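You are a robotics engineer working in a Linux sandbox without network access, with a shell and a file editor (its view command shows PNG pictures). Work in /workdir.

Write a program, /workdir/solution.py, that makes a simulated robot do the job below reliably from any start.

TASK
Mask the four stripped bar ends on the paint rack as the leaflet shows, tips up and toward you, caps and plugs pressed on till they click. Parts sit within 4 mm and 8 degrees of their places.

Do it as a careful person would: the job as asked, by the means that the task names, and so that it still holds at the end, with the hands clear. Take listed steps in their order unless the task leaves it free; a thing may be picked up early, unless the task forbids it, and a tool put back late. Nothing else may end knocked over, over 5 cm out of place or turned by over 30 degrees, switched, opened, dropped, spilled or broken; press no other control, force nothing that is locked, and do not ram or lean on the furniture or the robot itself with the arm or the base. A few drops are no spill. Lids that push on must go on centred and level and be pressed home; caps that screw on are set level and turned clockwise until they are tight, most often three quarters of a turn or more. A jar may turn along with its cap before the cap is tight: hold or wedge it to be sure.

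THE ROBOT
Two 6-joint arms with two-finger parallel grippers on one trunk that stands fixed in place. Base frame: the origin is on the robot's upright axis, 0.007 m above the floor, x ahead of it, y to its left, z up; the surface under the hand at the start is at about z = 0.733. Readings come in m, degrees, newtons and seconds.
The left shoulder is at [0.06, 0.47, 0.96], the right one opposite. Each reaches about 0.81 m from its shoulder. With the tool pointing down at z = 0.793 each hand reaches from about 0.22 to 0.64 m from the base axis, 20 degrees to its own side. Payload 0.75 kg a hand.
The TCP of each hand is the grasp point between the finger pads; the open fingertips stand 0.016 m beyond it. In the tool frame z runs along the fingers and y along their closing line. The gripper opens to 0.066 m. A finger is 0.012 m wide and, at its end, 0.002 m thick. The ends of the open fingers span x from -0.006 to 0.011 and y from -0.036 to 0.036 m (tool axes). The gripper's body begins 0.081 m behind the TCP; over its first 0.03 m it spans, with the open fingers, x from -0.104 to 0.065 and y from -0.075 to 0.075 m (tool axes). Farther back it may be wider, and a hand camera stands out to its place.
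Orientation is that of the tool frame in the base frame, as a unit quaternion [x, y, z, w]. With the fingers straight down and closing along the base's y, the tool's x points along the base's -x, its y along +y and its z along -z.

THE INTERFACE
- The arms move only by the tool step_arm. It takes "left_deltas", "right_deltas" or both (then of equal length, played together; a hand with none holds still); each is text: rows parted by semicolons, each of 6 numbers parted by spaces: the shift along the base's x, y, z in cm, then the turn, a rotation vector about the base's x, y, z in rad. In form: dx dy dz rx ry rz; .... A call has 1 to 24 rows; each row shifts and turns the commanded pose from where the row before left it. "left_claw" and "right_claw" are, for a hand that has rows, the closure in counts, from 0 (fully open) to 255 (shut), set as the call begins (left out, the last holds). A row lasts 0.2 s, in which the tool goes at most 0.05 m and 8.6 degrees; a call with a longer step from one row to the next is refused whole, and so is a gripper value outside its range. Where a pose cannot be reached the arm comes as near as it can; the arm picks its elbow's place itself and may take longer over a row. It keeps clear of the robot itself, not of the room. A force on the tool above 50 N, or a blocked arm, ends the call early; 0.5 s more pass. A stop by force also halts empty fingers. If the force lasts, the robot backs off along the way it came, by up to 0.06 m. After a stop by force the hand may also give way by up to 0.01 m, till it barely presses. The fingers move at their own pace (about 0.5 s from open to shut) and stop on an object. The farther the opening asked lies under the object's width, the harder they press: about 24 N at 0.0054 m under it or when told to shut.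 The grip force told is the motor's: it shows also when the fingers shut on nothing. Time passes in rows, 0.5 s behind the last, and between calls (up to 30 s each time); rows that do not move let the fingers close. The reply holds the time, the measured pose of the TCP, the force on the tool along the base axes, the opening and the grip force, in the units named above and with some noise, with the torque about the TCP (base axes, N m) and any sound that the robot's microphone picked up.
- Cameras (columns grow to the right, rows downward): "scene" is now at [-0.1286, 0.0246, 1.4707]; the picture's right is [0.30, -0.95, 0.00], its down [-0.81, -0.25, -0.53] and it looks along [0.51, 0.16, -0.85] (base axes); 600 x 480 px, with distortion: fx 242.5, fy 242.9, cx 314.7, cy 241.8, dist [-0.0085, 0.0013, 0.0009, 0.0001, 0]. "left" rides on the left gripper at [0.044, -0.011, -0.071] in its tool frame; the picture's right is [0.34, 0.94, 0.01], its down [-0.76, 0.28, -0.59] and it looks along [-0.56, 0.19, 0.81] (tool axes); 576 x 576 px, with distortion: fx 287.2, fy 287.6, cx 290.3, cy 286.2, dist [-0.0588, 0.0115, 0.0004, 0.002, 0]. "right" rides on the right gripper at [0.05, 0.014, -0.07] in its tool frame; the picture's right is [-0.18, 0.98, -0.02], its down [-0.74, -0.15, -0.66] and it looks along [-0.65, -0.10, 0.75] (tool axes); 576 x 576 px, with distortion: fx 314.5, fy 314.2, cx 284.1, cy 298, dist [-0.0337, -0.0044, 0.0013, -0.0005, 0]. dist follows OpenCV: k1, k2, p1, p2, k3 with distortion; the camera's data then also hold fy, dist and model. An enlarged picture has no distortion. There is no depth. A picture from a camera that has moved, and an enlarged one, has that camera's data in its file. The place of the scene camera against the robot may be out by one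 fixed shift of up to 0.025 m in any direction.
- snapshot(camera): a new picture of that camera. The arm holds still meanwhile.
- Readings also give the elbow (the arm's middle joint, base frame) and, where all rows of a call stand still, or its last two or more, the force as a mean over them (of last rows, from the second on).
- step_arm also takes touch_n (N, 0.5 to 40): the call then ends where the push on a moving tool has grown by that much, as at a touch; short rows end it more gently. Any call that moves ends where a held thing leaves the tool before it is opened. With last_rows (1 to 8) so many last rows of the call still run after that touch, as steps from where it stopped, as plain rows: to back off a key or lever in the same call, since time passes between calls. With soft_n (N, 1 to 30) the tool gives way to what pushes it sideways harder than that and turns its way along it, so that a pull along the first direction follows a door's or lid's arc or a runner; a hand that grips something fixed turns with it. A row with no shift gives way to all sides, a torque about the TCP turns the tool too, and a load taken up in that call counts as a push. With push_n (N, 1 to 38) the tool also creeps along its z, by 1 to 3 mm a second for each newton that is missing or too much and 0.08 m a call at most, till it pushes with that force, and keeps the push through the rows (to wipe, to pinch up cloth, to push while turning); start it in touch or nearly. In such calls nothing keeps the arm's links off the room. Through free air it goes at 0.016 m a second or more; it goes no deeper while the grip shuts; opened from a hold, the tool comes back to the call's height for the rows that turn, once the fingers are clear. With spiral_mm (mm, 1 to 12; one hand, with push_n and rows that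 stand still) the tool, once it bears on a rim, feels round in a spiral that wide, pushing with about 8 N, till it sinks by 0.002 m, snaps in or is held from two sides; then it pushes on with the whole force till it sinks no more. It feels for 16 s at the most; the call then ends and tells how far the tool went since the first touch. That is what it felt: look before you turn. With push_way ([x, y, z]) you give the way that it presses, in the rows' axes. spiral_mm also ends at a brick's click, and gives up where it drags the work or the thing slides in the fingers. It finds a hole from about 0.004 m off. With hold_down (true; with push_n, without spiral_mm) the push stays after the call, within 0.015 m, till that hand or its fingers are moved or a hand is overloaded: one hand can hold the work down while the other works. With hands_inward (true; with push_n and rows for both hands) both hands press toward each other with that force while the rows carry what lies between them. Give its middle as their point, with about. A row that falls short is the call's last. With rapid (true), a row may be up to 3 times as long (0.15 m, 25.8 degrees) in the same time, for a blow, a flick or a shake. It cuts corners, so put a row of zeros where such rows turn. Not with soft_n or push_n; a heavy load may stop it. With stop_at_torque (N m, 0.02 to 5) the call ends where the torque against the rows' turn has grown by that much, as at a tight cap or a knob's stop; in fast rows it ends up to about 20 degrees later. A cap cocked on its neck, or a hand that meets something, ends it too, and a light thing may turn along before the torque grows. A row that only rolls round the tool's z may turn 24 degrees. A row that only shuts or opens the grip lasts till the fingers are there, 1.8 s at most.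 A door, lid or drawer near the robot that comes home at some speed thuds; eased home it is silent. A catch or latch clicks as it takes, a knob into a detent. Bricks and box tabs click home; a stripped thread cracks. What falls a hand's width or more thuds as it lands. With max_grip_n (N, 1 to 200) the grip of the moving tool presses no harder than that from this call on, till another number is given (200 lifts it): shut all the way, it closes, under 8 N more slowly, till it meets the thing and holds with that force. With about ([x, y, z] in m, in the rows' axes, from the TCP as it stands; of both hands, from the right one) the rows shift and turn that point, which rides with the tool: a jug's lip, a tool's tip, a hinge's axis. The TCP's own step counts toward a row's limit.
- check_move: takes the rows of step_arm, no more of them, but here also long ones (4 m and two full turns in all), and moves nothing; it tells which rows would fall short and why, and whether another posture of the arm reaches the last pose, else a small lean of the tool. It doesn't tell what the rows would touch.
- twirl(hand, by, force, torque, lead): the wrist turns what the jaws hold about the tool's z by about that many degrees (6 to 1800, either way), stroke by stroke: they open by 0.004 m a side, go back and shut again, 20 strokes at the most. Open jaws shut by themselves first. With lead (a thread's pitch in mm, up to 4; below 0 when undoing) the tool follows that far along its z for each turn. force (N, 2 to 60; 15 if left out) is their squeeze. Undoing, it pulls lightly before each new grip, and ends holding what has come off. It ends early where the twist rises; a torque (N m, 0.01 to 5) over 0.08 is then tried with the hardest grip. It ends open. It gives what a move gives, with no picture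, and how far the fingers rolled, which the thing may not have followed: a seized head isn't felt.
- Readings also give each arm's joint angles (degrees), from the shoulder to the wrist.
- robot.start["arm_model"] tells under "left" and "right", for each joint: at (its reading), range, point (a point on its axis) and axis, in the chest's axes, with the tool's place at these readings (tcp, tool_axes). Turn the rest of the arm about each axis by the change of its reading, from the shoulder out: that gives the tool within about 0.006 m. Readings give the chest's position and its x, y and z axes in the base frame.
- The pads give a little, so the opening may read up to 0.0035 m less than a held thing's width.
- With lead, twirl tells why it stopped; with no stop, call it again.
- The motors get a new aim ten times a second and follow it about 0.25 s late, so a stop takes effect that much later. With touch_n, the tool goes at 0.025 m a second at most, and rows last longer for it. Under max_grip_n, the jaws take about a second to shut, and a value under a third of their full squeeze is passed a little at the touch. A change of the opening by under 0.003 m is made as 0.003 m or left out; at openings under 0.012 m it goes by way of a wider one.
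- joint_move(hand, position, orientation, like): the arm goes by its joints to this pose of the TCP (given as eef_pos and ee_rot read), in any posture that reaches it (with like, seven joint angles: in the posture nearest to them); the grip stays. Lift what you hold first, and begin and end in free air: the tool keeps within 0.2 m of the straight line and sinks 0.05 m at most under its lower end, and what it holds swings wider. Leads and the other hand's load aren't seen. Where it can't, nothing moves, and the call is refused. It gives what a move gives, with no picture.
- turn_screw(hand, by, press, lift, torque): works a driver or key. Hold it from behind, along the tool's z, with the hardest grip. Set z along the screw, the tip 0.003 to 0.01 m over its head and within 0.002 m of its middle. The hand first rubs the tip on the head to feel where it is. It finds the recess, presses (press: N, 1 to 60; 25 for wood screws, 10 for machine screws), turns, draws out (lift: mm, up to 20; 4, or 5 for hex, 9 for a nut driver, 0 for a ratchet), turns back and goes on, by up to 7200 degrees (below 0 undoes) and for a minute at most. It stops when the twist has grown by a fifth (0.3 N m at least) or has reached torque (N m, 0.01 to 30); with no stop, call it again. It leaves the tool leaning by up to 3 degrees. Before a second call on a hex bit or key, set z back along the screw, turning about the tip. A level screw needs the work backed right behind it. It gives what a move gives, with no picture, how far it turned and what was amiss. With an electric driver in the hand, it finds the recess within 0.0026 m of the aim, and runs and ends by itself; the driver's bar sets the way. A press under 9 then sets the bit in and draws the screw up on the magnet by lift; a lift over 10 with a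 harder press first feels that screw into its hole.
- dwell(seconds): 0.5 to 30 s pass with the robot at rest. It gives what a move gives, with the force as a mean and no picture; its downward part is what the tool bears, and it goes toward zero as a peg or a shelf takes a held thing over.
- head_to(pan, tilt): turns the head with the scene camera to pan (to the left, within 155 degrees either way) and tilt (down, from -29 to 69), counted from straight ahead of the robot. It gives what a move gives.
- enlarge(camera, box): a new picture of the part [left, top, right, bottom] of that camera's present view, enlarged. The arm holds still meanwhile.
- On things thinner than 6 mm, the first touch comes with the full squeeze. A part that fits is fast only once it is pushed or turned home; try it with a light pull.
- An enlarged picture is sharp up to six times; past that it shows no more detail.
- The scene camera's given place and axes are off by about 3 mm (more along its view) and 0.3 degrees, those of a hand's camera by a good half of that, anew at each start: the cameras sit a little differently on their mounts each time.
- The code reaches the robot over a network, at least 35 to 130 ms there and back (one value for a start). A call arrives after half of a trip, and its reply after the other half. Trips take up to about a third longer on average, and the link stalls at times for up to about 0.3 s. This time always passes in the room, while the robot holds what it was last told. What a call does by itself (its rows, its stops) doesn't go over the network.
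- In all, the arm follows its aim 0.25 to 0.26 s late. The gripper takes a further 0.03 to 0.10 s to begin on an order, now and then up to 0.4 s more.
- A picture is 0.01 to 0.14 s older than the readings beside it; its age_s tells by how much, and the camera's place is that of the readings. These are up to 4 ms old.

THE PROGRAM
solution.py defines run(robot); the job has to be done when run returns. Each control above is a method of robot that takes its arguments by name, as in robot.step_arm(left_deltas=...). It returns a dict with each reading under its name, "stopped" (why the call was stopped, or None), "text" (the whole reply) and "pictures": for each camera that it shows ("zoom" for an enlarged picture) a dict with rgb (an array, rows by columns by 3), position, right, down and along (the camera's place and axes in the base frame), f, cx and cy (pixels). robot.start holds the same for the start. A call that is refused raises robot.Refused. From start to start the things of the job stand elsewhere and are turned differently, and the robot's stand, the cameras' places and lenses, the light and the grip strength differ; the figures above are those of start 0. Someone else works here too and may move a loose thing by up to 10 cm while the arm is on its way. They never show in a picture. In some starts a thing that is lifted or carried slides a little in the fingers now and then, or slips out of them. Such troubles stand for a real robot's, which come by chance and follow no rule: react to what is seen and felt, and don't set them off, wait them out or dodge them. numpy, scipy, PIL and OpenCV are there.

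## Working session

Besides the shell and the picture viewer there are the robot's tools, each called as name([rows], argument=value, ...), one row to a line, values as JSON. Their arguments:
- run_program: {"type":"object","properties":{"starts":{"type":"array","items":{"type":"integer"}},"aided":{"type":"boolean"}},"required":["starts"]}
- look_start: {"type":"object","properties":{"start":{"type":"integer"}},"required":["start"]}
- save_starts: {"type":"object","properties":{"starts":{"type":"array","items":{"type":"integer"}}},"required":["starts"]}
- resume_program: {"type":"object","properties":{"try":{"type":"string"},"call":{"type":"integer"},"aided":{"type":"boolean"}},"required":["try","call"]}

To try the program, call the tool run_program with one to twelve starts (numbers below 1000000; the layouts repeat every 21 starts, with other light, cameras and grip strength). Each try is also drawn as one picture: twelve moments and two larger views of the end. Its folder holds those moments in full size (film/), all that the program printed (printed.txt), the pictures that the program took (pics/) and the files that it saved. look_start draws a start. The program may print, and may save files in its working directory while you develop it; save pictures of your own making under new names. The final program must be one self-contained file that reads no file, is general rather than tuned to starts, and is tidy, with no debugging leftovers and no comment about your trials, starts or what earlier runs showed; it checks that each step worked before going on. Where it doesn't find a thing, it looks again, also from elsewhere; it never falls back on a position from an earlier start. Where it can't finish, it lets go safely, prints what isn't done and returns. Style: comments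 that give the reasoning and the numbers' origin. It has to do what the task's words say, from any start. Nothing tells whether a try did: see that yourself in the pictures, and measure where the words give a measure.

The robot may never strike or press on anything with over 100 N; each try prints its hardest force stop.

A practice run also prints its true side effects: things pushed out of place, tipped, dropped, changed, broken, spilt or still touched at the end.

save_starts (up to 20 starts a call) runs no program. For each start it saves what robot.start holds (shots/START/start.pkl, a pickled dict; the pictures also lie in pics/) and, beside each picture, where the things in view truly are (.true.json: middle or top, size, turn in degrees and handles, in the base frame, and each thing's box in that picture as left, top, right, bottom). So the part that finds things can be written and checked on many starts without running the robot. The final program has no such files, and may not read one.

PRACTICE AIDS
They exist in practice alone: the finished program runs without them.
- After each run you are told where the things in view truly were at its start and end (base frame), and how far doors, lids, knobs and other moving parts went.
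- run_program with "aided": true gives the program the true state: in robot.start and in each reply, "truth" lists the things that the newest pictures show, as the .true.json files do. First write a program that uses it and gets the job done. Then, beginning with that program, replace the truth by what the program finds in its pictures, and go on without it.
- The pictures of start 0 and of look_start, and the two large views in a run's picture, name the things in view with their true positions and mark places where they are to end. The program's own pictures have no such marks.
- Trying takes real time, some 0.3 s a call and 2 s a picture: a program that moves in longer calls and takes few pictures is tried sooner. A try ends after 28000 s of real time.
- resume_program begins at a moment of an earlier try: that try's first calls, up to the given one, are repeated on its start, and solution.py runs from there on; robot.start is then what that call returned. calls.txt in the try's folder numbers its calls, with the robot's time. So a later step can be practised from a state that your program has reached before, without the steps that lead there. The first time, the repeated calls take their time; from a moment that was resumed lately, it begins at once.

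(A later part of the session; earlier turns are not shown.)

```bash
cd /workdir && cat src/h_arm.py
```

```text
# ---------------------------------------------------------------- moving

def friction(q):
    """How far each joint's command has to lead it to move it, and how far gravity takes it along.

    Measured by reversing the joints; both grow with the lever of the weight that a joint bears.
    """
    forearm = .7 * FOREARM * np.sin(q[1] + q[2])
    whole = forearm + UPPER_ARM[0] * np.cos(q[1]) + UPPER_ARM[2] * np.sin(q[1])
    return (np.array([.12, .5 + 1.65 * whole, .33 + .5 * forearm, .06, .16, .02]) * DEG,
            np.array([0, 3 * whole, 2.7 * forearm, 0, 0, 0]) * DEG)


STIFFNESS = np.array([43, 265, 227, 78, 37, 10.4])      # N m a radian, from how the joints give under load
SCATTER = np.array([.06, .12, .16, .05, .1, .05]) * DEG  # of where a joint that was moved comes to rest
STILL = np.zeros(6)


class Arm:
    """Moves one tool to true poses.

    A joint starts to move only once its command leads it by its friction band. So the rows carry
    that lead along, and turn it round wherever the joint turns round. The joints are also springs
    of very different stiffness: to push straight, each is wound up by its own share of the force.
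    """

    def __init__(self, robot, world, side):
        self.robot, self.world, self.side = robot, world, side
        self.lens = robot.start["pictures"][side]
        self.lead = np.zeros(6)    # command less joint angle, without gravity's share
        self.strain = np.zeros(6)  # the part of the lead that is meant to push
        self.asked = WIDEST        # the opening that the grip was last told
        self.parted = WIDEST       # the opening that the fingers came with, and let go with
        self.reply = robot.start

    @property
    def q(self):
        return self.world.joints[self.side] + self.world.x[World.OFFSETS[self.side]]

    @property
    def tool(self):
        return self.world.tool(self.side)[0]

    @property
    def opening(self):
        return self.world.opening[self.side]

    @property
    def holds(self):
        return self.opening > self.asked + .7 * MM

    def joints_for(self, tool, roll_near):
        q = arm_joints(self.side, nudged(tool, -self.world.x[World.WOBBLE[self.side]]), roll_near)
        if not ((q > JOINT_LOW) & (q < JOINT_HIGH)).all():
            raise Mishap("a pose is out of the %s arm's reach" % self.side)
        return q

    def send(self, rows, opening=None):
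        """Play rows of twists (m, rad)."""
        options = {}
        if opening is not None:
            self.asked = opening
            options[self.side + "_claw"] = int(np.clip(round(255 * (1 - opening / WIDEST)), 0, 255))
        for first in range(0, len(rows), 24):
            options[self.side + "_deltas"] = ";".join(
                "%.2f %.2f %.2f %.3f %.3f %.3f" % (*row[:3] * 100, *row[3:]) for row in rows[first:first + 24])
            self.reply = self.robot.step_arm(**options)
            self.world.read(self.reply)
            if self.reply["stopped"]:  # the robot has set the command to where the arm is
                self.lead, self.strain = friction(self.q)[1], np.zeros(6)
                raise Mishap("the %s arm was %s" % (self.side, self.reply["stopped"]))

    def rows(self, commands):
        """Rows that take the command from the first of these true joint angles through the others."""
        offsets = self.world.x[World.OFFSETS[self.side]]
        at, rows = arm_pose(self.side, commands[0] - offsets)[0], []
        for q in commands[1:]:
            goal = arm_pose(self.side, q - offsets)[0]
            whole = twist_between(at, goal)
            for left in range(int(max(np.linalg.norm(whole[:3]) / .049, np.linalg.norm(whole[3:]) / .147)), -1, -1):
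                row = twist_between(at, goal) / (left + 1)
                rows.append(np.r_[row[:3].round(4), row[3:].round(3)])  # as the robot rounds them
                at = nudged(at, rows[-1])
        return rows

    def follow(self, path, opening=None, strain=None):
        """Go through a list of true joint angles; in touch with something if a strain is given."""
        start = q = self.q
        band, sag = friction(q)
        # A joint that is to stay is eased off its band's edge, or the command's jitter would move it.
        idle = np.maximum(band - 2.5 * SCATTER, 0)
        lead, way = np.clip(self.lead - self.strain, -idle, idle), np.zeros(6)
        commands, strains = [q + self.lead - sag], np.linspace(self.strain, STILL if strain is None else strain, len(path) + 1)
        for goal, self.strain in zip(path, strains[1:]):
            way = np.where(abs(goal - q) > .02 * DEG, np.sign(goal - q), way)
            if len(commands) == 1:
                commands.append(q + np.where(way, way * band, lead) + strains[0] - sag)
            q, (band, sag) = goal, friction(goal)
            commands.append(q + np.where(way, way * band, lead) + self.strain - sag)
        self.send(self.rows(commands) + [STILL], opening)
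        self.lead = commands[-1] + sag - self.q
        if strain is None:  # in free air a joint that has moved shows where its band ends
            gone = abs(self.q - start)
            trust = np.clip(gone / DEG, .4, 1) * (gone > SCATTER / 2) * abs(way)
            self.lead = np.clip(self.lead + trust * (way * band - self.lead), -band, band)

    def line(self, goal, step=10 * MM, **options):
        start, path = self.tool, [self.q]
        whole = twist_between(start, goal)
        n = int(max(np.linalg.norm(whole[:3]) / step, np.linalg.norm(whole[3:]) / .1)) + 1
        for i in range(n):
            path.append(self.joints_for(nudged(start, whole * (i + 1) / n), path[-1][3]))
        self.follow(eased(path)[1:], **options)

    def correction(self, goal, point, axis, across, along):
        """How far the tool's `point` is from where goal puts it, in units of the given distances
        (and of 0.7 degrees), and the joint angles that set it right.

        Each of the big joints scatters by a mm at the tool, so it is moved only where that pays.
        """
        weight = np.eye(6) / (.7 * DEG)
        weight[:3, :3] = (np.eye(3) - np.outer(axis, axis)) / across + np.outer(axis, axis) / along
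        weight = weight @ lever(goal[:3, :3] @ point)
        now, per_joint = arm_pose(self.side, self.q)
        error, A = weight @ twist_between(self.tool, goal), weight @ per_joint
        choices = []
        for big in product((0, 1), repeat=3):
            used, change, rest = A * np.r_[big, 1, 1, 1], np.zeros(6), error
            for _ in range(2):
                change += np.linalg.solve(used.T @ used + np.eye(6) / (8 * DEG) ** 2, used.T @ rest)
                rest = error - weight @ twist_between(now, arm_pose(self.side, self.q + change)[0])
            choices.append((rest @ rest + np.sum((used * SCATTER) ** 2) / 2, tuple(change)))
        return max(np.linalg.norm(error[:3]), np.linalg.norm(error[3:]) / 1.5), self.q + min(choices)[1]

    def settle(self, goal, point=PAD, axis=EZ, across=.7 * MM, along=1.2 * MM, tries=8):
        """Edge the tool on until its `point` is within these distances of where goal puts it."""
        for left in range(tries, -1, -1):
            error, q = self.correction(goal, point, axis, across, along)
            if error < 1 + .08 * (tries - left) or not left:
                return error
            self.follow([q])

    def pushing(self, force, point):
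        """The strain with which the tool pushes by this force at its `point`."""
        tool, per_joint = arm_pose(self.side, self.q)
        return force @ (lever(tool[:3, :3] @ point) @ per_joint)[:3] / STIFFNESS

    def wiggle(self, q, point):
        """A path round these joint angles on which the wrist takes the tool's `point` about 2 mm out."""
        tool, per_joint = arm_pose(self.side, q)
        levers = np.linalg.norm((lever(tool[:3, :3] @ point) @ per_joint)[:3, 3:5], axis=0)
        roll, pitch = np.eye(6)[3:5] * np.minimum(2 * MM / levers, DEG)[:, None]
        return [q + pitch, q + roll, q - pitch, q - roll, q]

    def bear_on(self, q, direction, point, forces):
        """From these joint angles push with each of the forces in turn, till something clicks or gives way.

        The command is moved against any sideways drift of the tool's `point`.
        """
        world, (band, sag) = self.world, friction(q)
        snaps, (tool, per_joint) = world.snaps[world.at_pin], arm_pose(self.side, q)
        per_shift = np.linalg.pinv(lever(tool[:3, :3] @ point) @ per_joint, .005)[:, :3]
        for force in forces:
            self.strain = self.pushing(direction * force, point)
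            command = q + self.strain + np.clip(2 * self.strain, -band, band) - sag
            try:
                self.send(self.rows([self.q + self.lead - sag, command]) + [STILL])
            except Mishap:  # the robot's own limit ends the push
                return
            self.lead = command + sag - self.q
            drift = apply(arm_pose(self.side, self.q)[0], point) - apply(tool, point)
            if world.snaps[world.at_pin] > snaps or np.linalg.norm(drift) > 8 * MM:
                break
            q = q - .6 * per_shift @ (drift - direction * (drift @ direction))
        self.relax()

    def relax(self):
        """Stop pushing, so that the hand won't jump when it lets go."""
        if self.strain.any() or (abs(self.lead) > friction(self.q)[0] + .7 * DEG).any():
            self.follow([self.q], strain=STILL)

    def grip(self, opening):
        try:
            self.send(2 * [STILL], opening)
        except Mishap:  # a jolt as the fingers meet a part can stop the call
            self.send(2 * [STILL], opening)

    def picture(self, points=None):
        """A picture from this hand, enlarged on these points if there are any."""
        world, lens = self.world, self.lens
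        size = np.shape(lens["rgb"])[0]
        middle, half = np.full(2, size / 2), size / 2
        if points is not None:
            seen = apply(inverse(self.tool @ world.mounts[self.side]), points)
            seen[:, 2] = np.maximum(seen[:, 2], .02)
            pixels = np.clip(lens["f"] * seen[:, :2] / seen[:, 2:] + (lens["cx"], lens["cy"]), 0, size)
            half = min(np.ptp(pixels, axis=0).max() / 2 + lens["f"] * .025 / seen[:, 2].mean(), half)
            middle = np.clip((pixels.min(0) + pixels.max(0)) / 2, half, size - half)
        box = [int(edge) for edge in np.r_[middle - half, middle + half]]
        reply = self.robot.enlarge(camera=self.side, box=box)
        world.hear(reply)
        picture = Picture(self.side, reply["pictures"]["zoom"])
        tool = picture.told @ inverse(world.mounts[self.side])
        world.joints[self.side] = refined_joints(self.side, world.joints[self.side], tool)
        world.prepare(picture)
        return picture
```

```bash
cd /workdir && sed -n 420,530p src/i_job.py
```

```text
    def mend(self, thing):
        """Have another go at a mounted part; False if it has had enough of them."""
        if self.tries[thing] >= 7:
            return False
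        self.tries.update([thing, (thing, self.world.pops[thing.seat])])
        if thing.kind not in ("cap", "collar"):
            self.reseat(thing)
        elif not (self.world.pose(thing)[2, 2] < np.cos((22 if thing.kind == "collar" else 10) * DEG) and self.remount(thing)):
            self.press(thing)
        return True

    def move_next(self, kind):
        thing, carry, number = self.schedule.next_carry(kind)
        arm = self.arms[carry.side]
        try:
            self.pick(arm, thing, carry)
            if number is None:
                self.set_down(arm, thing, carry)
            else:
                self.mount(arm, thing, carry, number)
                self.setbacks = 0
        except Mishap:
            self.schedule.planners[thing.kind].shun(carry)
            raise

    def next_step(self):
        """Do the first thing that is still to be done; False if there is none."""
        world = self.world
        for kind in ORDER:
            if any((self.is_askew(thing, 6) or self.needs_press(thing)) and self.mend(thing) for thing in world.known(kind)):
                return True
            if world.open_seats(kind):
                self.move_next(kind)
                return True
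            if kind != ORDER[-1] and not self.tries[kind]:  # each finished step is looked over once
                self.tries[kind] += 1
                self.take_stock()
                return True
        self.take_stock()
        # A bar end that is 1.5 degrees off square has its plug 3 mm out of place.
        return (any(world.open_seats(kind) for kind in ORDER)
                or any((self.is_askew(thing, 1.5) or self.needs_press(thing)) and self.mend(thing) for thing in world.known()))

    def put_away(self, arm, thing):
        """Set a held part down on a free spot: upright if the hand can, else as it is held."""
        world, kind, pose = self.world, thing.kind, self.world.pose(thing)
        ways = Ways((inverse(arm.tool) @ pose)[None], np.zeros(1), [arm.parted])
        planner, room = Planner(world, kind, ways, [arm.side]), self.schedule.room(done=ORDER)
        for poses in (upright_poses(kind), *halfway_poses(world, kind), lying(world, kind, EZ * 4 * MM, -pose[2, :3], 45)):
            carry = planner.to_table(room, poses)
            if carry.side:
                return self.set_down(arm, thing, carry)
        raise Mishap("there is no place to set the %s down" % kind)

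    def free_hands(self):
        for arm in self.arms.values():
            arm.relax()
            thing = self.world.held(arm.side)
            if thing and arm.holds:
                self.put_away(arm, thing)
            elif thing:
                thing.known = False
            elif arm.holds:  # it was broken off while it gripped a part in its place
                arm.grip(arm.parted)

    def undone(self):
        """What is still amiss, in words."""
        world = self.world
        faults = ["no %s on pin %d" % (kind, number + 1) for kind in ORDER for number in world.open_seats(kind)]
        faults += ["the %s on pin %d is out of place" % (thing.kind, thing.seat + 1) for thing in world.known()
                   if thing.seat is not None and (not thing.home or self.is_askew(thing, 4))]
        return faults + ["a click is missing on pin %d" % (number + 1) for number in range(4) if world.clicks_owed(number) > 0]

    def work(self):
        """Go through the job. After each mishap, free the hands, see how things stand and go on from there."""
        for _ in range(40):
            try:
                if self.schedule:
                    self.free_hands()
                    self.take_stock()
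                else:
                    self.get_to_know()
                while self.next_step():
                    pass
                return
            except (Mishap, self.robot.Refused) as mishap:
                print("Setback:", mishap)
                self.setbacks += 1
                if self.setbacks > 7:
                    return

    def finish(self):
        for _ in range(3):
            with suppress(Mishap, self.robot.Refused):
                self.free_hands()
                self.park(*SIDES)
                break
        faults = self.undone()
        print("Not done: " + "; ".join(faults) if faults else "All four bar ends are masked.")


def run(robot):
    cv2.setNumThreads(1)
    job = Job(robot)
    try:
        job.work()
    finally:
        job.finish()
```

```bash
cd /workdir && cat src/e_world.py
```

```text
# ---------------------------------------------------------------- what is known

class Thing:
    def __init__(self, kind, slot):
        self.kind, self.shape, self.slot = kind, SHAPES[kind], slot
        self.turn = np.eye(3)  # the orientation that its slot's small turn is counted from
        self.hand = None       # the side that holds it; its slot is then in that tool's frame
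        self.seat = None       # the number of the pin that it is mounted over
        self.home = False      # seen to be all the way on
        self.known = False


class World:
    """One Kalman filter over the arms' and cameras' errors and the poses of all things.

    The true tool lies degrees away from its reading, but nearly all of that is a fixed offset of
    each joint, which pictures of known things reveal. The rest, the "wobble", is remembered only
    as long as the hand stays near the same place.
    """
    OFFSETS = {"left": slice(0, 6), "right": slice(6, 12)}
    WOBBLE = {"left": slice(12, 18), "right": slice(18, 24)}
    MOUNT = {"left": slice(24, 30), "right": slice(30, 36), "scene": slice(36, 42)}
    TABLE, SCALE = 42, 43
    WOBBLE_SPREAD = spread(.5, .12)

    def __init__(self, start):
        kinds = ["rack", "holder"] + 4 * list(ORDER)
        self.things = [Thing(kind, slice(44 + 6 * i, 50 + 6 * i)) for i, kind in enumerate(kinds)]
        self.rack, self.holder = self.things[:2]
        self.joints, self.opening, self.last_look = {}, {}, {}
        self.at_pin, self.snaps, self.pops = None, Counter(), Counter()  # sounds, by the pin being worked at
        self.read(start)
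        self.mounts = {side: inverse(arm_pose(side, self.joints[side])[0]) @ told_pose(start["pictures"][side])
                       for side in SIDES}  # each hand camera's pose in its tool's frame, as told
        self.x = np.zeros(44 + 6 * len(kinds))
        self.x[[self.TABLE, self.SCALE]] = .74, 1.01
        self.P = np.zeros((len(self.x),) * 2)
        # The spreads are a little wider than the errors that the robot's description names.
        for side in SIDES:
            self.loosen(self.OFFSETS[side], np.diag(np.array([.8, .5, .5, 2.5, 1.5, 2]) * DEG) ** 2)
            self.loosen(self.WOBBLE[side], self.WOBBLE_SPREAD)
            self.loosen(self.MOUNT[side], spread(1.6, .2))
        self.loosen(self.MOUNT["scene"], spread(14, 1.2))
        self.P[self.TABLE, self.TABLE], self.P[self.SCALE, self.SCALE] = .012 ** 2, .06 ** 2

    @property
    def table(self):
        return self.x[self.TABLE]

    @property
    def scale(self):
        return self.x[self.SCALE]

    def known(self, kind=None):
        return [thing for thing in self.things if thing.known and kind in (None, thing.kind)]

    def missing(self, kind):
        return [thing for thing in self.things if thing.kind == kind and not thing.known]

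    def held(self, side):
        return next((thing for thing in self.known() if thing.hand == side), None)

    def read(self, reply):
        for side in SIDES:
            self.joints[side], self.opening[side] = read_joints(reply, side), reply[side + "_grip_width"]
        self.hear(reply)

    def hear(self, reply):
        """A cap or plug snaps as it takes, and pops if it comes loose again."""
        heard = str(reply.get("heard"))
        self.snaps[self.at_pin] += heard.count("snap") + heard.count("click")
        self.pops[self.at_pin] += heard.count("pop")

    def clicks_owed(self, number):
        """How many of the cap and plug over this pin are not known to be fast."""
        return sum(bool(self.mounted(kind, number)) for kind in CLICKING) - self.snaps[number] + self.pops[number]

    def loosen(self, slot, covariance):
        self.P[slot, slot] += covariance

    # Each of the next four returns a pose and its twist per entry of the state.

    def tool(self, side):
        T, per_joint = arm_pose(side, self.joints[side] + self.x[self.OFFSETS[side]])
        J = np.zeros((6, len(self.x)))
        J[:, self.OFFSETS[side]], J[:, self.WOBBLE[side]] = per_joint, np.eye(6)
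        return nudged(T, self.x[self.WOBBLE[side]]), J

    def _carried(self, side, local, slot):
        tool, J = self.tool(side) if side else (np.eye(4), np.zeros((6, len(self.x))))
        T = tool @ nudged(local, self.x[slot])
        J = lever(T[:3, 3] - tool[:3, 3]) @ J
        J[:, slot] = both(tool)
        return T, J

    def camera(self, picture):
        name = picture.camera
        if name == "scene":
            return self._carried(None, picture.told, self.MOUNT[name])
        return self._carried(name, self.mounts[name], self.MOUNT[name])

    def locate(self, thing):
        return self._carried(thing.hand, frame(R=thing.turn), thing.slot)

    def pose(self, thing):
        return self.locate(thing)[0]

    def skin(self, shape, pose):
        return apply(pose, shape.skin * self.scale)

    def _relative(self, viewer, thing):
        (A, JA), (B, JB) = viewer, self.locate(thing)
        return inverse(A) @ B, both(A.T) @ (JB - lever(B[:3, 3] - A[:3, 3]) @ JA)

    def expected(self, picture, thing):
        """The thing's pose as the picture should show it, and its twist per entry of the state."""
        T, J = self._relative(self.camera(picture), thing)
        T[:3, 3] /= self.scale
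        J[:3, self.SCALE] -= T[:3, 3]
        J[:3] /= self.scale
        return T, J

    def to_picture(self, picture, pose):
        T = inverse(self.camera(picture)[0]) @ pose
        return frame(T[:3, 3] / self.scale, T[:3, :3])

    def from_picture(self, picture, pose):
        return self.camera(picture)[0] @ frame(pose[:3, 3] * self.scale, pose[:3, :3])

    def mounted(self, kind, number):
        return next((thing for thing in self.known(kind) if thing.seat == number), None)

    def is_covered(self, thing):
        """Whether another part is mounted on top of this one."""
        return (thing.seat is not None and thing.kind not in CLICKING
                and any(self.mounted(kind, thing.seat) for kind in ORDER[ORDER.index(thing.kind) + 1:]))

    def loose(self, kind):
        return [thing for thing in self.known(kind) if thing.seat is None]

    def open_seats(self, kind):
        return [number for number in range(4) if not self.mounted(kind, number)]

    def seat_on(self, kind, number):
        """What a part is mounted on, and its pose in that thing's frame (unscaled)."""
        if kind == "spindle":
            return self.rack, frame((pin_foot(number) + (PIN_HEIGHT - TRAVEL[kind]) * EZ) * MM)
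        if kind == "plug":
            home = on_bend(BEND) + (TIP_LENGTH - STEM) * TIP_AXIS
            return self.mounted("bar", number), frame(home * MM, rot(EY * (np.pi / 2 - BEND)))
        return self.mounted("spindle", number), frame(EZ * (SPINDLE_HEIGHT - TRAVEL[kind]) * MM, rot(EZ * np.pi))

    def seat(self, kind, number):
        """A part's pose when it is home. What isn't mounted yet is taken to be in its place."""
        base, local = self.seat_on(kind, number)
        under = self.pose(base) if base else self.seat("bar" if kind == "plug" else "spindle", number)
        pose = under @ frame(local[:3, 3] * self.scale, local[:3, :3])
        # A bar end is square to the rack, whichever way its spindle is turned.
        return spun(pose, self.pose(self.rack) @ local) if kind == "bar" else pose

    def proud(self, thing):
        """How far a mounted part is short of home."""
        return (inverse(self.seat(thing.kind, thing.seat)) @ self.pose(thing))[2, 3]

    def skew(self, bar):
        """The angle by which a mounted bar end is off square."""
        return heading((inverse(self.seat("bar", bar.seat)) @ self.pose(bar))[:3, 0])

    def _put(self, thing, pose, J, noise, hand=None):
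        """Forget where the thing was. J tells what its new pose depends on."""
        linked = J @ self.P
        self.P[thing.slot], self.P[:, thing.slot] = linked, linked.T
        self.P[thing.slot, thing.slot] = linked @ J.T + noise
        self.x[thing.slot] = np.r_[pose[:3, 3], 0, 0, 0]
        thing.turn, thing.hand, thing.seat, thing.home, thing.known = pose[:3, :3].copy(), hand, None, False, True

    def put_on_table(self, thing, pose, doubt=30.0, lies_flat=True):
        J = np.zeros((6, len(self.x)))
        J[2, self.TABLE] = 1
        lift, tilt = (.2, .3) if lies_flat else (3, 6)
        self._put(thing, pose, J, spread([doubt, doubt, lift], [tilt, tilt, 3]))

    def put_on(self, thing, base, local, noise):
        """The thing sits on another, at `local` (unscaled) in that one's frame."""
        T, J = self.locate(base)
        arm = T[:3, :3] @ local[:3, 3]
        J = lever(arm * self.scale) @ J
        J[:3, self.SCALE] += arm
        self._put(thing, frame(T[:3, 3] + arm * self.scale, (T @ local)[:3, :3]), J, noise)

    def put_in_hand(self, thing, side, held, noise):
        """The pads centre and square the thing; along them it stays where it was seen."""
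        J = self._relative(self.tool(side), thing)[1]
        self._put(thing, held, J * np.array([1, 0, 1, 0, 1, 0])[:, None], noise, side)

    def put_on_seat(self, thing, number, pose):
        """The part is on its seat, at about this pose. All these fits have some play."""
        base = self.seat_on(thing.kind, number)[0]
        local = inverse(self.pose(base)) @ pose
        cocked = angle_between(pose[:3, 2], self.seat(thing.kind, number)[:3, 2]) > 5 * DEG
        noise = spread(2, 5) if cocked else spread([.4, .4, 2], [1.5, 1.5, 3])
        self.put_on(thing, base, frame(local[:3, 3] / self.scale, local[:3, :3]), both(pose) @ noise @ both(pose).T)
        thing.seat = number

    def swing(self, number, angle):
        """What is mounted over a pin was turned about it."""
        pivot = self.seat("bar", number)
        for thing in self.known():
            if thing.seat == number:
                pose = pivot @ frame(R=rot(EZ * angle)) @ inverse(pivot) @ self.pose(thing)
                self.x[thing.slot], thing.turn = np.r_[pose[:3, 3], 0, 0, 0], pose[:3, :3]

    def jostle(self, number):
        """What is mounted over a pin was touched: it may have rocked in its play and swung round."""
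        pivot = self.seat("bar", number)[:3, 3]
        J = np.zeros((len(self.x), 6))
        for thing in self.known():
            if thing.seat == number:
                J[thing.slot] = lever(self.pose(thing)[:3, 3] - pivot)
                self.loosen(thing.slot, spread(.3, .7))
        self.P += J @ spread(.3, [.8, .8, 3]) @ J.T

    def prepare(self, picture):
        """Let the wobble fade by the way gone since the last picture, and note what hides what."""
        side, picture.covers = picture.camera, []
        if side != "scene":
            way = twist_between(self.last_look.get(side, np.eye(4)), picture.told)
            keep = np.exp(-np.linalg.norm(way / np.repeat([.15, 30 * DEG], 3)) - .02)
            self.last_look[side], slot = picture.told, self.WOBBLE[side]
            self.x[slot] *= keep
            self.P[slot] *= keep
            self.P[:, slot] *= keep
            self.loosen(slot, (1 - keep ** 2) * self.WOBBLE_SPREAD)
            mount, opening = nudged(self.mounts[side], self.x[self.MOUNT[side]]), self.opening[side]
            picture.covers.append((side, 0, picture.size,
                                   lambda points: behind_fingers(opening, mount[:3, 3], apply(mount, points))))
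        for thing in self.known():
            self.add_cover(picture, thing)

    def add_cover(self, picture, thing):
        pose = self.expected(picture, thing)[0]
        pixels, back = picture.project(apply(pose, thing.shape.skin[::5])), inverse(pose)
        if picture.inside(pixels).any():
            picture.covers.append((thing, pixels.min(0) - 8, pixels.max(0) + 8,
                                   lambda points: thing.shape.hides(back[:3, 3], apply(back, points))))

    def absorb(self, picture, sightings):
        """Update the state from {thing: sighting}; returns those that agree with all the rest."""
        if not sightings:
            return {}
        before = self.x.copy()
        weights = np.ones(len(sightings))
        for _ in range(4):
            rows = [(sighting, *self.expected(picture, thing)) for thing, sighting in sightings.items()]
            H = np.vstack([sighting.root @ J for sighting, _, J in rows])
            misfit = np.concatenate([sighting.misfit(T) for sighting, T, _ in rows]) + H @ (self.x - before)
            HP = H @ self.P
            gain = np.linalg.solve(HP @ H.T + np.diag(np.repeat(1 / weights, 6)), HP).T
            self.x = before + gain @ misfit
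            squares = ((misfit - H @ (self.x - before)).reshape(-1, 6) ** 2).sum(1)
            weights = 1 / (1 + (squares / 25) ** 2)
        self.P -= gain @ HP
        self.P = (self.P + self.P.T) / 2
        return {thing: sighting for (thing, sighting), square in zip(sightings.items(), squares) if square < 80}

    def preview(self, side, q):
        """How the bearings of the things that a hand would see from these joint angles depend on the state."""
        now, self.joints[side] = self.joints[side], q
        camera, mount = self._carried(side, self.mounts[side], self.MOUNT[side]), self.mounts[side]
        self.joints[side] = now
        things = self.known()
        places = apply(inverse(camera[0]), np.array([self.x[thing.slot][:3] for thing in things]))
        shown = ((places[:, 2] < .38) & (abs(places[:, :2]).max(1) < .75 * places[:, 2])
                 & ~behind_fingers(self.opening[side], mount[:3, 3], apply(mount, places)))
        return np.vstack([np.zeros((0, len(self.x)))] + [
            np.c_[np.eye(2), -places[i, :2] / places[i, 2]] @ self._relative(camera, things[i])[1][:3] / places[i, 2]
            for i in np.flatnonzero(shown)])

    def observe(self, picture, things, at_least=1):
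        """Look for things where they are expected and learn from them; returns {thing: sighting}.

        While the camera's pose is vague only the small, round things match, and it takes several
        to be sure of them. They settle it, and a second round gets the long ones.
        """
        matched = self.match(picture, things)
        seen = self.absorb(picture, matched if len(matched) >= at_least else {})
        if seen:
            seen.update(self.absorb(picture, self.match(picture, [t for t in things if t not in seen])))
        return seen

    def sight(self, picture, thing, poses, reach, freedom=spread(2, 3), floor=.45):
        """The best fit to a thing that is near one of these poses, if its quality is over the floor."""
        poses = [self.to_picture(picture, pose) for pose in poses]
        sighting = picture.best_fit(thing.shape, poses, reach, freedom, thing, tries=4 + len(poses) // 50)
        if sighting and sighting.quality > floor and shows_colour(picture, thing, sighting.pose):
            return sighting
        return None

    def in_view(self, picture, thing):
        """The thing's expected outline, if enough of it shows to know it by."""
        pose = self.expected(picture, thing)[0]
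        if any(cover[0] is thing for cover in picture.covers) and picture.f * MM > .65 * pose[2, 3]:
            outline = picture.outline(thing.shape, pose, thing)
            if len(outline[0]) >= max(22, .1 * len(thing.shape.edges)):
                return outline
        return None

    def match(self, picture, things):
        entries, options, rows, noise = [], [], [], []
        for thing in things:
            outline = self.in_view(picture, thing)
            if outline is None:
                continue
            (points, pixels, normals), (pose, J) = outline, self.expected(picture, thing)
            middle = apply(pose, points).mean(0)
            per_m = picture.f / middle[2]
            row = per_m * np.c_[np.eye(2), -middle[:2] / middle[2]] @ (lever(middle - pose[:3, 3]) @ J)[:3]
            reach = 3.5 * np.sqrt(np.diag(row @ self.P @ row.T).max()) + 2 * MM * per_m
            scores, step = picture.shift_scores(pixels, normals, min(reach, 90), MM * per_m)
            found = np.array(peaks(scores, .2, 2)[:6])
            if len(found):
                # A true outline scores 0.4 to 0.9 and clutter up to about 0.25.
                worth = 30 * (found[:, 0] - .15) * min(1, len(points) / 70) ** .5
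                options.append(np.c_[worth, (found[:, 1:] - len(scores) // 2) * step])
                noise.append(np.linalg.inv(normals.T @ normals / len(normals) + .01 * np.eye(2)) * step ** 2)
                entries.append((thing, pose, J, per_m))
                rows.append(row)
        if not entries:
            return {}
        H = np.vstack(rows)
        S = H @ self.P @ H.T + block_diag(*noise)
        shifts = consistent_shifts(options, S, noise)
        if not shifts:
            return {}
        used = np.ravel([(2 * i, 2 * i + 1) for i in shifts])
        gain = np.linalg.solve(S[np.ix_(used, used)], H[used] @ self.P).T
        change, P = gain @ np.concatenate(list(shifts.values())), self.P - gain @ H[used] @ self.P
        sightings = {}
        for i, shift in shifts.items():
            thing, pose, J, per_m = entries[i]
            start = shifted(nudged(pose, J @ change), np.r_[shift - rows[i] @ change, 0] / per_m)
            sighting = picture.fit(thing.shape, start, 2 * J @ P @ J.T + spread(.5, .7), thing)
            if sighting and sighting.quality > .33:
                sightings[thing] = sighting
        return sightings


def consistent_shifts(options, S, noise):
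    """Choose at most one shift per thing, so that together they are likeliest.

    options holds rows (worth, du, dv) for each thing, S the joint covariance of all shifts.
    Each of the best rows is tried as a seed and then grown by whatever fits it best.
    """
    def grow(seed):
        mean, cov, chosen, total, offers = np.zeros(len(S)), S, {}, 0.0, seed
        while offers:
            gains = []
            for i, rows in offers.items():
                pair = slice(2 * i, 2 * i + 2)
                off, own = rows[:, 1:] - mean[pair], cov[pair, pair]
                gain = rows[:, 0] - (np.sum(off @ np.linalg.inv(own) * off, 1)
                                     + np.log(np.linalg.det(own) / np.linalg.det(noise[i]))) / 2
                gains.append((gain.max(), i, gain.argmax()))
            gain, i, row = max(gains)
            if gain < 0:
                break
            pair, total, chosen[i] = slice(2 * i, 2 * i + 2), total + gain, offers[i][row, 1:]
            share = cov[:, pair] @ np.linalg.inv(cov[pair, pair])
            mean, cov = mean + share @ (chosen[i] - mean[pair]), cov - share @ cov[pair]
            offers = {j: rows for j, rows in enumerate(options) if j not in chosen}
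        return total, chosen

    seeds = sorted(((row[0], i, j) for i, rows in enumerate(options) for j, row in enumerate(rows)), reverse=True)
    return max((grow({i: options[i][j:j + 1]}) for _, i, j in seeds[:8]), key=lambda result: result[0])[1]
```

```bash
cd /workdir && cat src/f_search.py
```

```text
# ---------------------------------------------------------------- finding things

# Hue (degrees) and saturation ranges of the parts' tops, wide enough for the cameras' colour casts.
# Shape tells the parts apart; colour only rules out look-alikes such as the painted bar ends.
COLOURS = {"collar": ((150, 215), (.25, 1)), "cap": ((-5, 36), (.45, 1)), "plug": ((37, 70), (.45, 1)),
           "spindle": ((8, 55), (.15, .65)), "bar": ((-60, 300), (0, .3))}
# The circles on top of an upright part: their height and radii, and a radius with plain colour (mm).
TOP_CIRCLES = {"collar": (8.5, (16, 11.5), 14), "cap": (14, (15.5,), 7), "plug": (25.5, (10.3,), 5),
               "spindle": (69, (9.8,), 4), "bar": (RING_HEIGHT, (16, 11), 13.5)}
# Which way is down in a part's own frame when it lies on its side: the faces of its convex hull.
ON_SIDE = {"spindle": [(1, 0, .08)], "collar": [], "cap": [EX], "plug": [EX],
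           "bar": [(.075, .993, -.089), (.075, -.993, -.089)]}


def has_colour(kind, rgb, slack=0):
    """Which of these colours (... x 3) a part of that kind may have. Its shaded sides need a slack of 1."""
    hue, saturation, value = cv2.cvtColor(np.float32(rgb).reshape(-1, 1, 3) / 255, cv2.COLOR_RGB2HSV)[:, 0].T
    hue = (hue + 60) % 360 - 60
    (hue_low, hue_high), (low, high) = COLOURS[kind] + slack * np.array([[-7, 7], [-.12, .18]])
    return ((hue >= hue_low) & (hue <= hue_high) & (saturation >= low) & (saturation <= high)
            & (value > (.18 if kind == "bar" else 0)))


def shows_colour(picture, thing, pose):
    """Whether the picture has a part's colour where it would show at this pose."""
    points = thing.shape.skin[::7]
    points = apply(pose, points[~thing.shape.hides(inverse(pose)[:3, 3], points)])
    pixels = picture.project(points[picture.shows(points, thing)])
    return len(pixels) > 0 and has_colour(thing.kind, sample(picture.smooth, pixels), slack=1).mean() > .45


def standing(kind, place, yaw=0.0):
    """The pose of a thing that stands upright at that place."""
    if kind == "bar":  # its ring is taller than its tube, so it tips forward a little
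        return frame(place + .3 * MM * EZ, rot(EZ * yaw) @ rot(EY * 1.1 * DEG))
    return frame(place, rot(EZ * yaw))


def lying(world, kind, place, down, yaw_step):
    """The poses, at all yaws, of a part that rests on that place with `down` (own frame) downward."""
    tip = rot(unit(np.cross(down, -EZ) + 1e-9 * EY) * angle_between(np.array(down), -EZ))
    skin = world.skin(SHAPES[kind], frame(R=tip))
    centred = frame(-np.r_[skin[:, :2].mean(0), skin[:, 2].min()], tip)
    yaws = np.arange(0, 360, yaw_step) if kind == "bar" or abs(tip[2, 2]) < .999 else [0]
    return [frame(place, rot(EZ * yaw * DEG)) @ centred for yaw in yaws]


class TopView:
    """A picture laid out on the table's plane, a pixel per mm; rows follow x and columns y."""
    CORNER, SIZE = np.array([.16, -.64]), (680, 1280)  # all that the arms can reach

    def __init__(self, world, picture):
        self.world, self.picture, self.level = world, picture, world.table
        camera = world.camera(picture)[0]
        self.eye, back = camera[:3, 3], inverse(camera)
        lens = np.r_[np.c_[np.eye(2) * picture.f, picture.centre], [EZ]]
        plane = lens @ np.c_[back[:3, 1] * MM, back[:3, 0] * MM, apply(back, np.r_[self.CORNER, self.level])]
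        self.rgb, self.covered = (
            cv2.warpPerspective(image, plane, self.SIZE[::-1], flags=cv2.INTER_LINEAR | cv2.WARP_INVERSE_MAP)
            for image in (picture.rgb, picture.rgb.any(2).astype(np.uint8)))
        rows, columns = np.ogrid[:self.SIZE[0], :self.SIZE[1]]
        behind = plane[2, 0] * columns + plane[2, 1] * rows + plane[2, 2] < .02
        self.rgb[behind] = self.covered[behind] = 0
        self.field = edge_field(self.rgb)

    def magnification(self, height):
        return (self.eye[2] - self.level) / (self.eye[2] - self.level - height)

    def foot(self, column, row, height):
        """The place on the table under a point of that height which shows at this pixel."""
        shown = self.CORNER + np.array([row, column]) * MM
        return np.r_[self.eye[:2] + (shown - self.eye[:2]) / self.magnification(height), self.level]

    def pixels(self, points):
        shown = self.eye[:2] + (points[:, :2] - self.eye[:2]) * self.magnification(points[:, 2:] - self.level)
        return (shown - self.CORNER)[:, ::-1] / MM

    def circles(self, kind):
        """Places where the top of an upright part of that kind seems to be, likeliest first."""
        height, radii, plain = TOP_CIRCLES[kind]
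        height *= self.world.scale * MM
        size = self.world.scale * self.magnification(height)
        v, u = np.mgrid[-24:25, -24:25]
        ring = sum(np.exp(-(np.hypot(u, v) - radius * size) ** 2 / 1.5) for radius in radii)
        scores = sum(cv2.filter2D(channel, -1, wave(2 * np.arctan2(v, u)) * ring / ring.sum())
                     for channel, wave in zip(self.field, (np.cos, np.sin)))
        angle = np.arange(16) * np.pi / 8
        dimmest = .8 * np.median(self.rgb[self.covered > 0][::50]) if kind == "bar" else 0
        places = []
        for _, column, row in peaks(scores, .3, 4):
            colour = np.median(sample(self.rgb, [column, row] + plain * size * np.c_[np.cos(angle), np.sin(angle)]), 0)
            if has_colour(kind, colour)[0] and colour.min() >= dimmest:
                places.append(self.foot(column, row, height))
        return places

    def boards(self, half_x, half_y, height, yaws):
        """Places and yaws at which a board's top face (sizes in mm) seems to be, likeliest first."""
        height *= self.world.scale * MM
        half_x, half_y = (round(half * self.world.scale * self.magnification(height) / 2) for half in (half_x, half_y))
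        cos, sin = edge_field(cv2.resize(self.rgb, None, fx=.5, fy=.5, interpolation=cv2.INTER_AREA))
        found = []
        for yaw in yaws:
            turn = cv2.getRotationMatrix2D((cos.shape[1] / 2, cos.shape[0] / 2), yaw / DEG, 1)
            upright = cv2.warpAffine(np.float32(cos * np.cos(2 * yaw) - sin * np.sin(2 * yaw)), turn,
                                     cos.shape[::-1], flags=cv2.INTER_LINEAR | cv2.WARP_INVERSE_MAP)
            ends = cv2.dilate(cv2.blur(upright, (1, 2 * half_x + 1)), np.ones((1, 2)))
            sides = cv2.dilate(cv2.blur(-upright, (2 * half_y + 1, 1)), np.ones((2, 1)))
            edges = np.array([np.roll(ends, half_y, 1), np.roll(ends, -half_y, 1),
                              np.roll(sides, half_x, 0), np.roll(sides, -half_x, 0)])
            for score, column, row in peaks(edges.mean(0) + edges.min(0), .5, 10)[:3]:
                found.append((score, self.foot(*(2 * turn @ [column, row, 1] - .5), height), yaw))
        return [entry[1:] for entry in sorted(found, key=lambda entry: -entry[0])]

    def strays(self, kind, bare):
        """Places where something of that kind's colour shows on what was bare, likeliest first."""
        explained = np.zeros(self.SIZE, np.uint8)
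        for thing in self.world.known():
            pose = self.world.pose(thing)
            points = thing.shape.skin if thing.kind in ORDER else thing.shape.edges[:, :3]
            for pixel in self.pixels(apply(pose, points * self.world.scale)).clip(-9999, 9999):
                cv2.circle(explained, (int(pixel[0]), int(pixel[1])), 5, 1, -1)
        coloured = cv2.dilate(np.uint8(has_colour(kind, self.rgb, slack=.5).reshape(self.SIZE)), np.ones((5, 5)))
        open_ground = cv2.resize(bare, self.SIZE[::-1]) & cv2.erode(self.covered, np.ones((9, 9))) & (1 - explained)
        scores = cv2.GaussianBlur(np.hypot(*self.field) ** 2 * coloured * open_ground, (0, 0), 12)
        return [self.foot(column, row, 12 * MM) for _, column, row in peaks(scores, .03, 20)]


def adopt(world, picture, thing, sighting, floor=0.0):
    """Enter a thing on its line of sight, where it rests that high over the table or on the rack."""
    pose, eye = world.from_picture(picture, sighting.pose), world.camera(picture)[0][:3, 3]
    upright = thing.kind not in ORDER or pose[2, 2] > np.cos(10 * DEG)
    if upright:
        pose = standing(thing.kind, pose[:3, 3], heading(pose[:3, 0]))
    lowest = (world.skin(thing.shape, pose)[:, 2].min() if thing.kind in ORDER else pose[2, 3]) - world.table
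    ray, top = pose[:3, 3] - eye, RACK_HEIGHT * world.scale * MM
    low, high = (shifted(pose, ray * (level - lowest) / ray[2]) for level in (floor, top))
    on_rack = is_over_rack(world, thing, high) and (is_over_rack(world, thing, low) or lowest > top / 2)
    world.put_on_table(thing, high if on_rack else low, lies_flat=upright)
    thing.known = bool(world.absorb(picture, {thing: sighting}))
    if thing.known:
        world.add_cover(picture, thing)


def is_over_rack(world, thing, pose):
    if thing.kind not in ORDER or not world.rack.known:
        return False
    middle = apply(inverse(world.pose(world.rack)), world.skin(thing.shape, pose).mean(0))
    return (abs(middle[:2]) < np.array(RACK_HALF) * world.scale * MM).all()


def search_freedom(world, pose):
    """How far a fit may stray from a rough pose: mostly along the view, while the scale is vague."""
    freedom = spread(2, 2)
    freedom[:3, :3] += np.outer(pose[:3, 3], pose[:3, 3]) * (.04 if len(world.known()) < 3 else .006) ** 2
    return freedom


def is_taken(world, place):
    return any(np.linalg.norm(world.pose(thing)[:3, 3] - place) < .015 for thing in world.known() if thing.kind in ORDER)


def find_at(world, picture, kind, places, height=0.0):
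    """Enter the missing parts of a kind at those of the places where one shows best."""
    found = []
    for place in places:
        if not is_taken(world, place):
            yaws = np.arange(0, 360, 3) * DEG if kind == "bar" else [0]
            poses = [world.to_picture(picture, standing(kind, place, yaw)) for yaw in yaws]
            sighting = picture.best_fit(SHAPES[kind], poses, 3 * MM, search_freedom(world, poses[0]))
            if sighting and sighting.quality > (.42 if kind == "bar" else .52):
                found.append((sighting, place))
    for sighting, place in sorted(found, key=lambda entry: -entry[0].quality):
        if world.missing(kind) and not is_taken(world, place):
            adopt(world, picture, world.missing(kind)[0], sighting, height)


def find_upright(world, picture):
    """Search a picture for the boards and upright parts whose places aren't known."""
    for kind in ("cap", "collar", "spindle", "bar"):
        if world.missing(kind):
            find_at(world, picture, kind, TopView(world, picture).circles(kind)[:12 if kind == "bar" else 50])
    if not world.rack.known:  # it faces the robot
        boards = TopView(world, picture).boards(*RACK_HALF, RACK_HEIGHT, np.arange(-36, 37, 1.2) * DEG)
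        find_board(world, picture, world.rack, [standing("rack", *board) for board in boards[:12]])
    holes = np.outer([-1.5, -.5, .5, 1.5], EY * PLUG_PITCH * world.scale * MM)
    if not world.holder.known:  # it is under a row of plugs, or at any angle under a last one
        tops = TopView(world, picture).circles("plug")[:10]
        rows = [(a, heading(b - a) + np.pi / 2) for a, b in combinations(tops, 2)
                if abs(np.linalg.norm(b - a) / (PLUG_PITCH * world.scale * MM) - [1, 2, 3]).min() < .12]
        rows = rows or product(tops[:2], np.arange(0, 180, 2) * DEG)
        find_board(world, picture, world.holder, [standing("holder", *row) @ frame(hole) for row in rows for hole in holes])
    if world.holder.known and world.missing("plug"):
        floor = HOLE_FLOOR * world.scale * MM
        find_at(world, picture, "plug", apply(world.pose(world.holder), holes + EZ * floor), floor)


def find_board(world, picture, thing, poses):
    poses = [world.to_picture(picture, pose) for pose in poses]
    sighting = poses and picture.best_fit(thing.shape, poses, 3 * MM, search_freedom(world, poses[0]), tries=5)
    if sighting and sighting.quality > .4:
        adopt(world, picture, thing, sighting)


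def find_fallen(world, picture, thing, bare):
    """Search a picture for a part that lies on any of its faces or, failing that, leans on something."""
    kind, places = thing.kind, TopView(world, picture).strays(thing.kind, bare)
    if kind == "bar":
        leaning_ways = [rot(EX * roll * DEG) @ [slope, 0, -1] for roll in range(-120, 121, 30) for slope in (-.25, 0, .25)]
    else:
        leaning_ways = [rot(EY * tilt * DEG) @ -EZ for tilt in range(15, 91 if kind == "collar" else 180, 15)]
    reach = np.ptp(thing.shape.skin, axis=0).max() / 3 + 10 * MM
    for downs, count in (([-EZ, *ON_SIDE[kind]] + [EZ] * (kind != "collar"), 6), (leaning_ways, 2)):
        sightings = []
        for place in places[:count]:
            poses = [pose for down in downs for pose in lying(world, kind, place, down, 12 if reach < .03 else 5)]
            sightings.append(world.sight(picture, thing, poses, reach, spread(8, 8), .5))
        if any(sightings):
            return adopt(world, picture, thing, max(filter(None, sightings), key=lambda sighting: sighting.merit))


def find_on_seat(world, picture, thing, number, swing=6):
    """Look for a part anywhere along a seat or cocked at its mouth, a bar end swung by up to so many degrees."""
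    kind = thing.kind
    seat, travel = world.seat(kind, number), TRAVEL[kind] * world.scale * MM
    offsets = [frame(EZ * proud) for proud in steps(0, travel, 3 * MM)]
    offsets += [frame(EZ * (travel - depth * MM), rot(rot(EZ * way * DEG) @ EY * tilt * DEG))
                for depth, tilt in ((7, 8), (3, 8), (5, 16), (2, 16), (2, 25), (0, 34))
                for way in ((0,) if kind == "bar" else range(0, 360, 45 if tilt < 20 else 20))]
    poses = [seat @ frame(R=rot(EZ * yaw * DEG)) @ offset
             for yaw in (steps(-swing, swing, 4) if kind == "bar" else (0,)) for offset in offsets]
    sighting = world.sight(picture, thing, poses, 3 * MM, floor=.38 if thing.known else .45)
    if sighting:
        seen = inverse(seat) @ world.from_picture(picture, sighting.pose)
        straight = seat @ frame(EZ * (inverse(seat) @ poses[sighting.choice])[2, 3], rot(EZ * heading(seen[:3, 0])))
        world.put_on_seat(thing, number, poses[sighting.choice] if seen[2, 2] < np.cos(6 * DEG) else straight)
    thing.known = bool(sighting and world.absorb(picture, {thing: sighting}))
    thing.home = thing.known and world.proud(thing) < 2.8 * MM
    return thing.known


def find_swung(world, picture, thing, swing):
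    """Look for a mounted bar end, or its plug, that may have swung by up to so many degrees."""
    pivot, yaws = world.seat("bar", thing.seat), steps(-swing, swing, 2.5) * DEG
    poses = [pivot @ frame(R=rot(EZ * yaw)) @ inverse(pivot) @ world.pose(thing) for yaw in yaws]
    sighting = world.sight(picture, thing, poses, 4 * MM)
    if not sighting:
        return False
    world.swing(thing.seat, yaws[sighting.choice])
    world.jostle(thing.seat)
    found = bool(world.absorb(picture, {thing: sighting}))
    world.prepare(picture)
    return found


def find_missing(world, picture, bare):
    """Search a picture for all whose place isn't known: on the open seats, upright, and fallen."""
    for kind, number in product(ORDER, range(4)):
        base = world.seat_on(kind, number)[0]
        if world.missing(kind) and base and base.known and not world.mounted(kind, number):
            find_on_seat(world, picture, world.missing(kind)[0], number, 40)
    world.prepare(picture)
    find_upright(world, picture)
    for kind in ORDER:
        for thing in world.missing(kind):
            find_fallen(world, picture, thing, bare)


def stitched(tiles):
    """One picture's data from enlarged parts of the same view."""
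    f = tiles[0]["f"]
    corners = np.array([(np.array(corner) - (tile["cx"], tile["cy"])) * f / tile["f"]
                        for tile in tiles for corner in ((0, 0), np.shape(tile["rgb"])[1::-1])])
    centre, size = -corners.min(0), tuple(int(n) for n in np.ptp(corners, axis=0))
    rgb = np.zeros(size[::-1] + (3,), np.uint8)
    for tile in tiles:
        zoom = f / tile["f"]
        place = np.c_[np.eye(2) * zoom, centre - zoom * np.array([tile["cx"], tile["cy"]])]
        source = np.ascontiguousarray(tile["rgb"], np.uint8)
        core = np.pad(np.ones(np.subtract(source.shape[:2], 6), np.uint8), 3)
        inner = cv2.warpAffine(core, place, size, flags=cv2.INTER_NEAREST) > 0
        rgb[inner] = cv2.warpAffine(source, place, size, flags=cv2.INTER_CUBIC)[inner]
    return dict(tiles[0], rgb=rgb, cx=centre[0], cy=centre[1])
```

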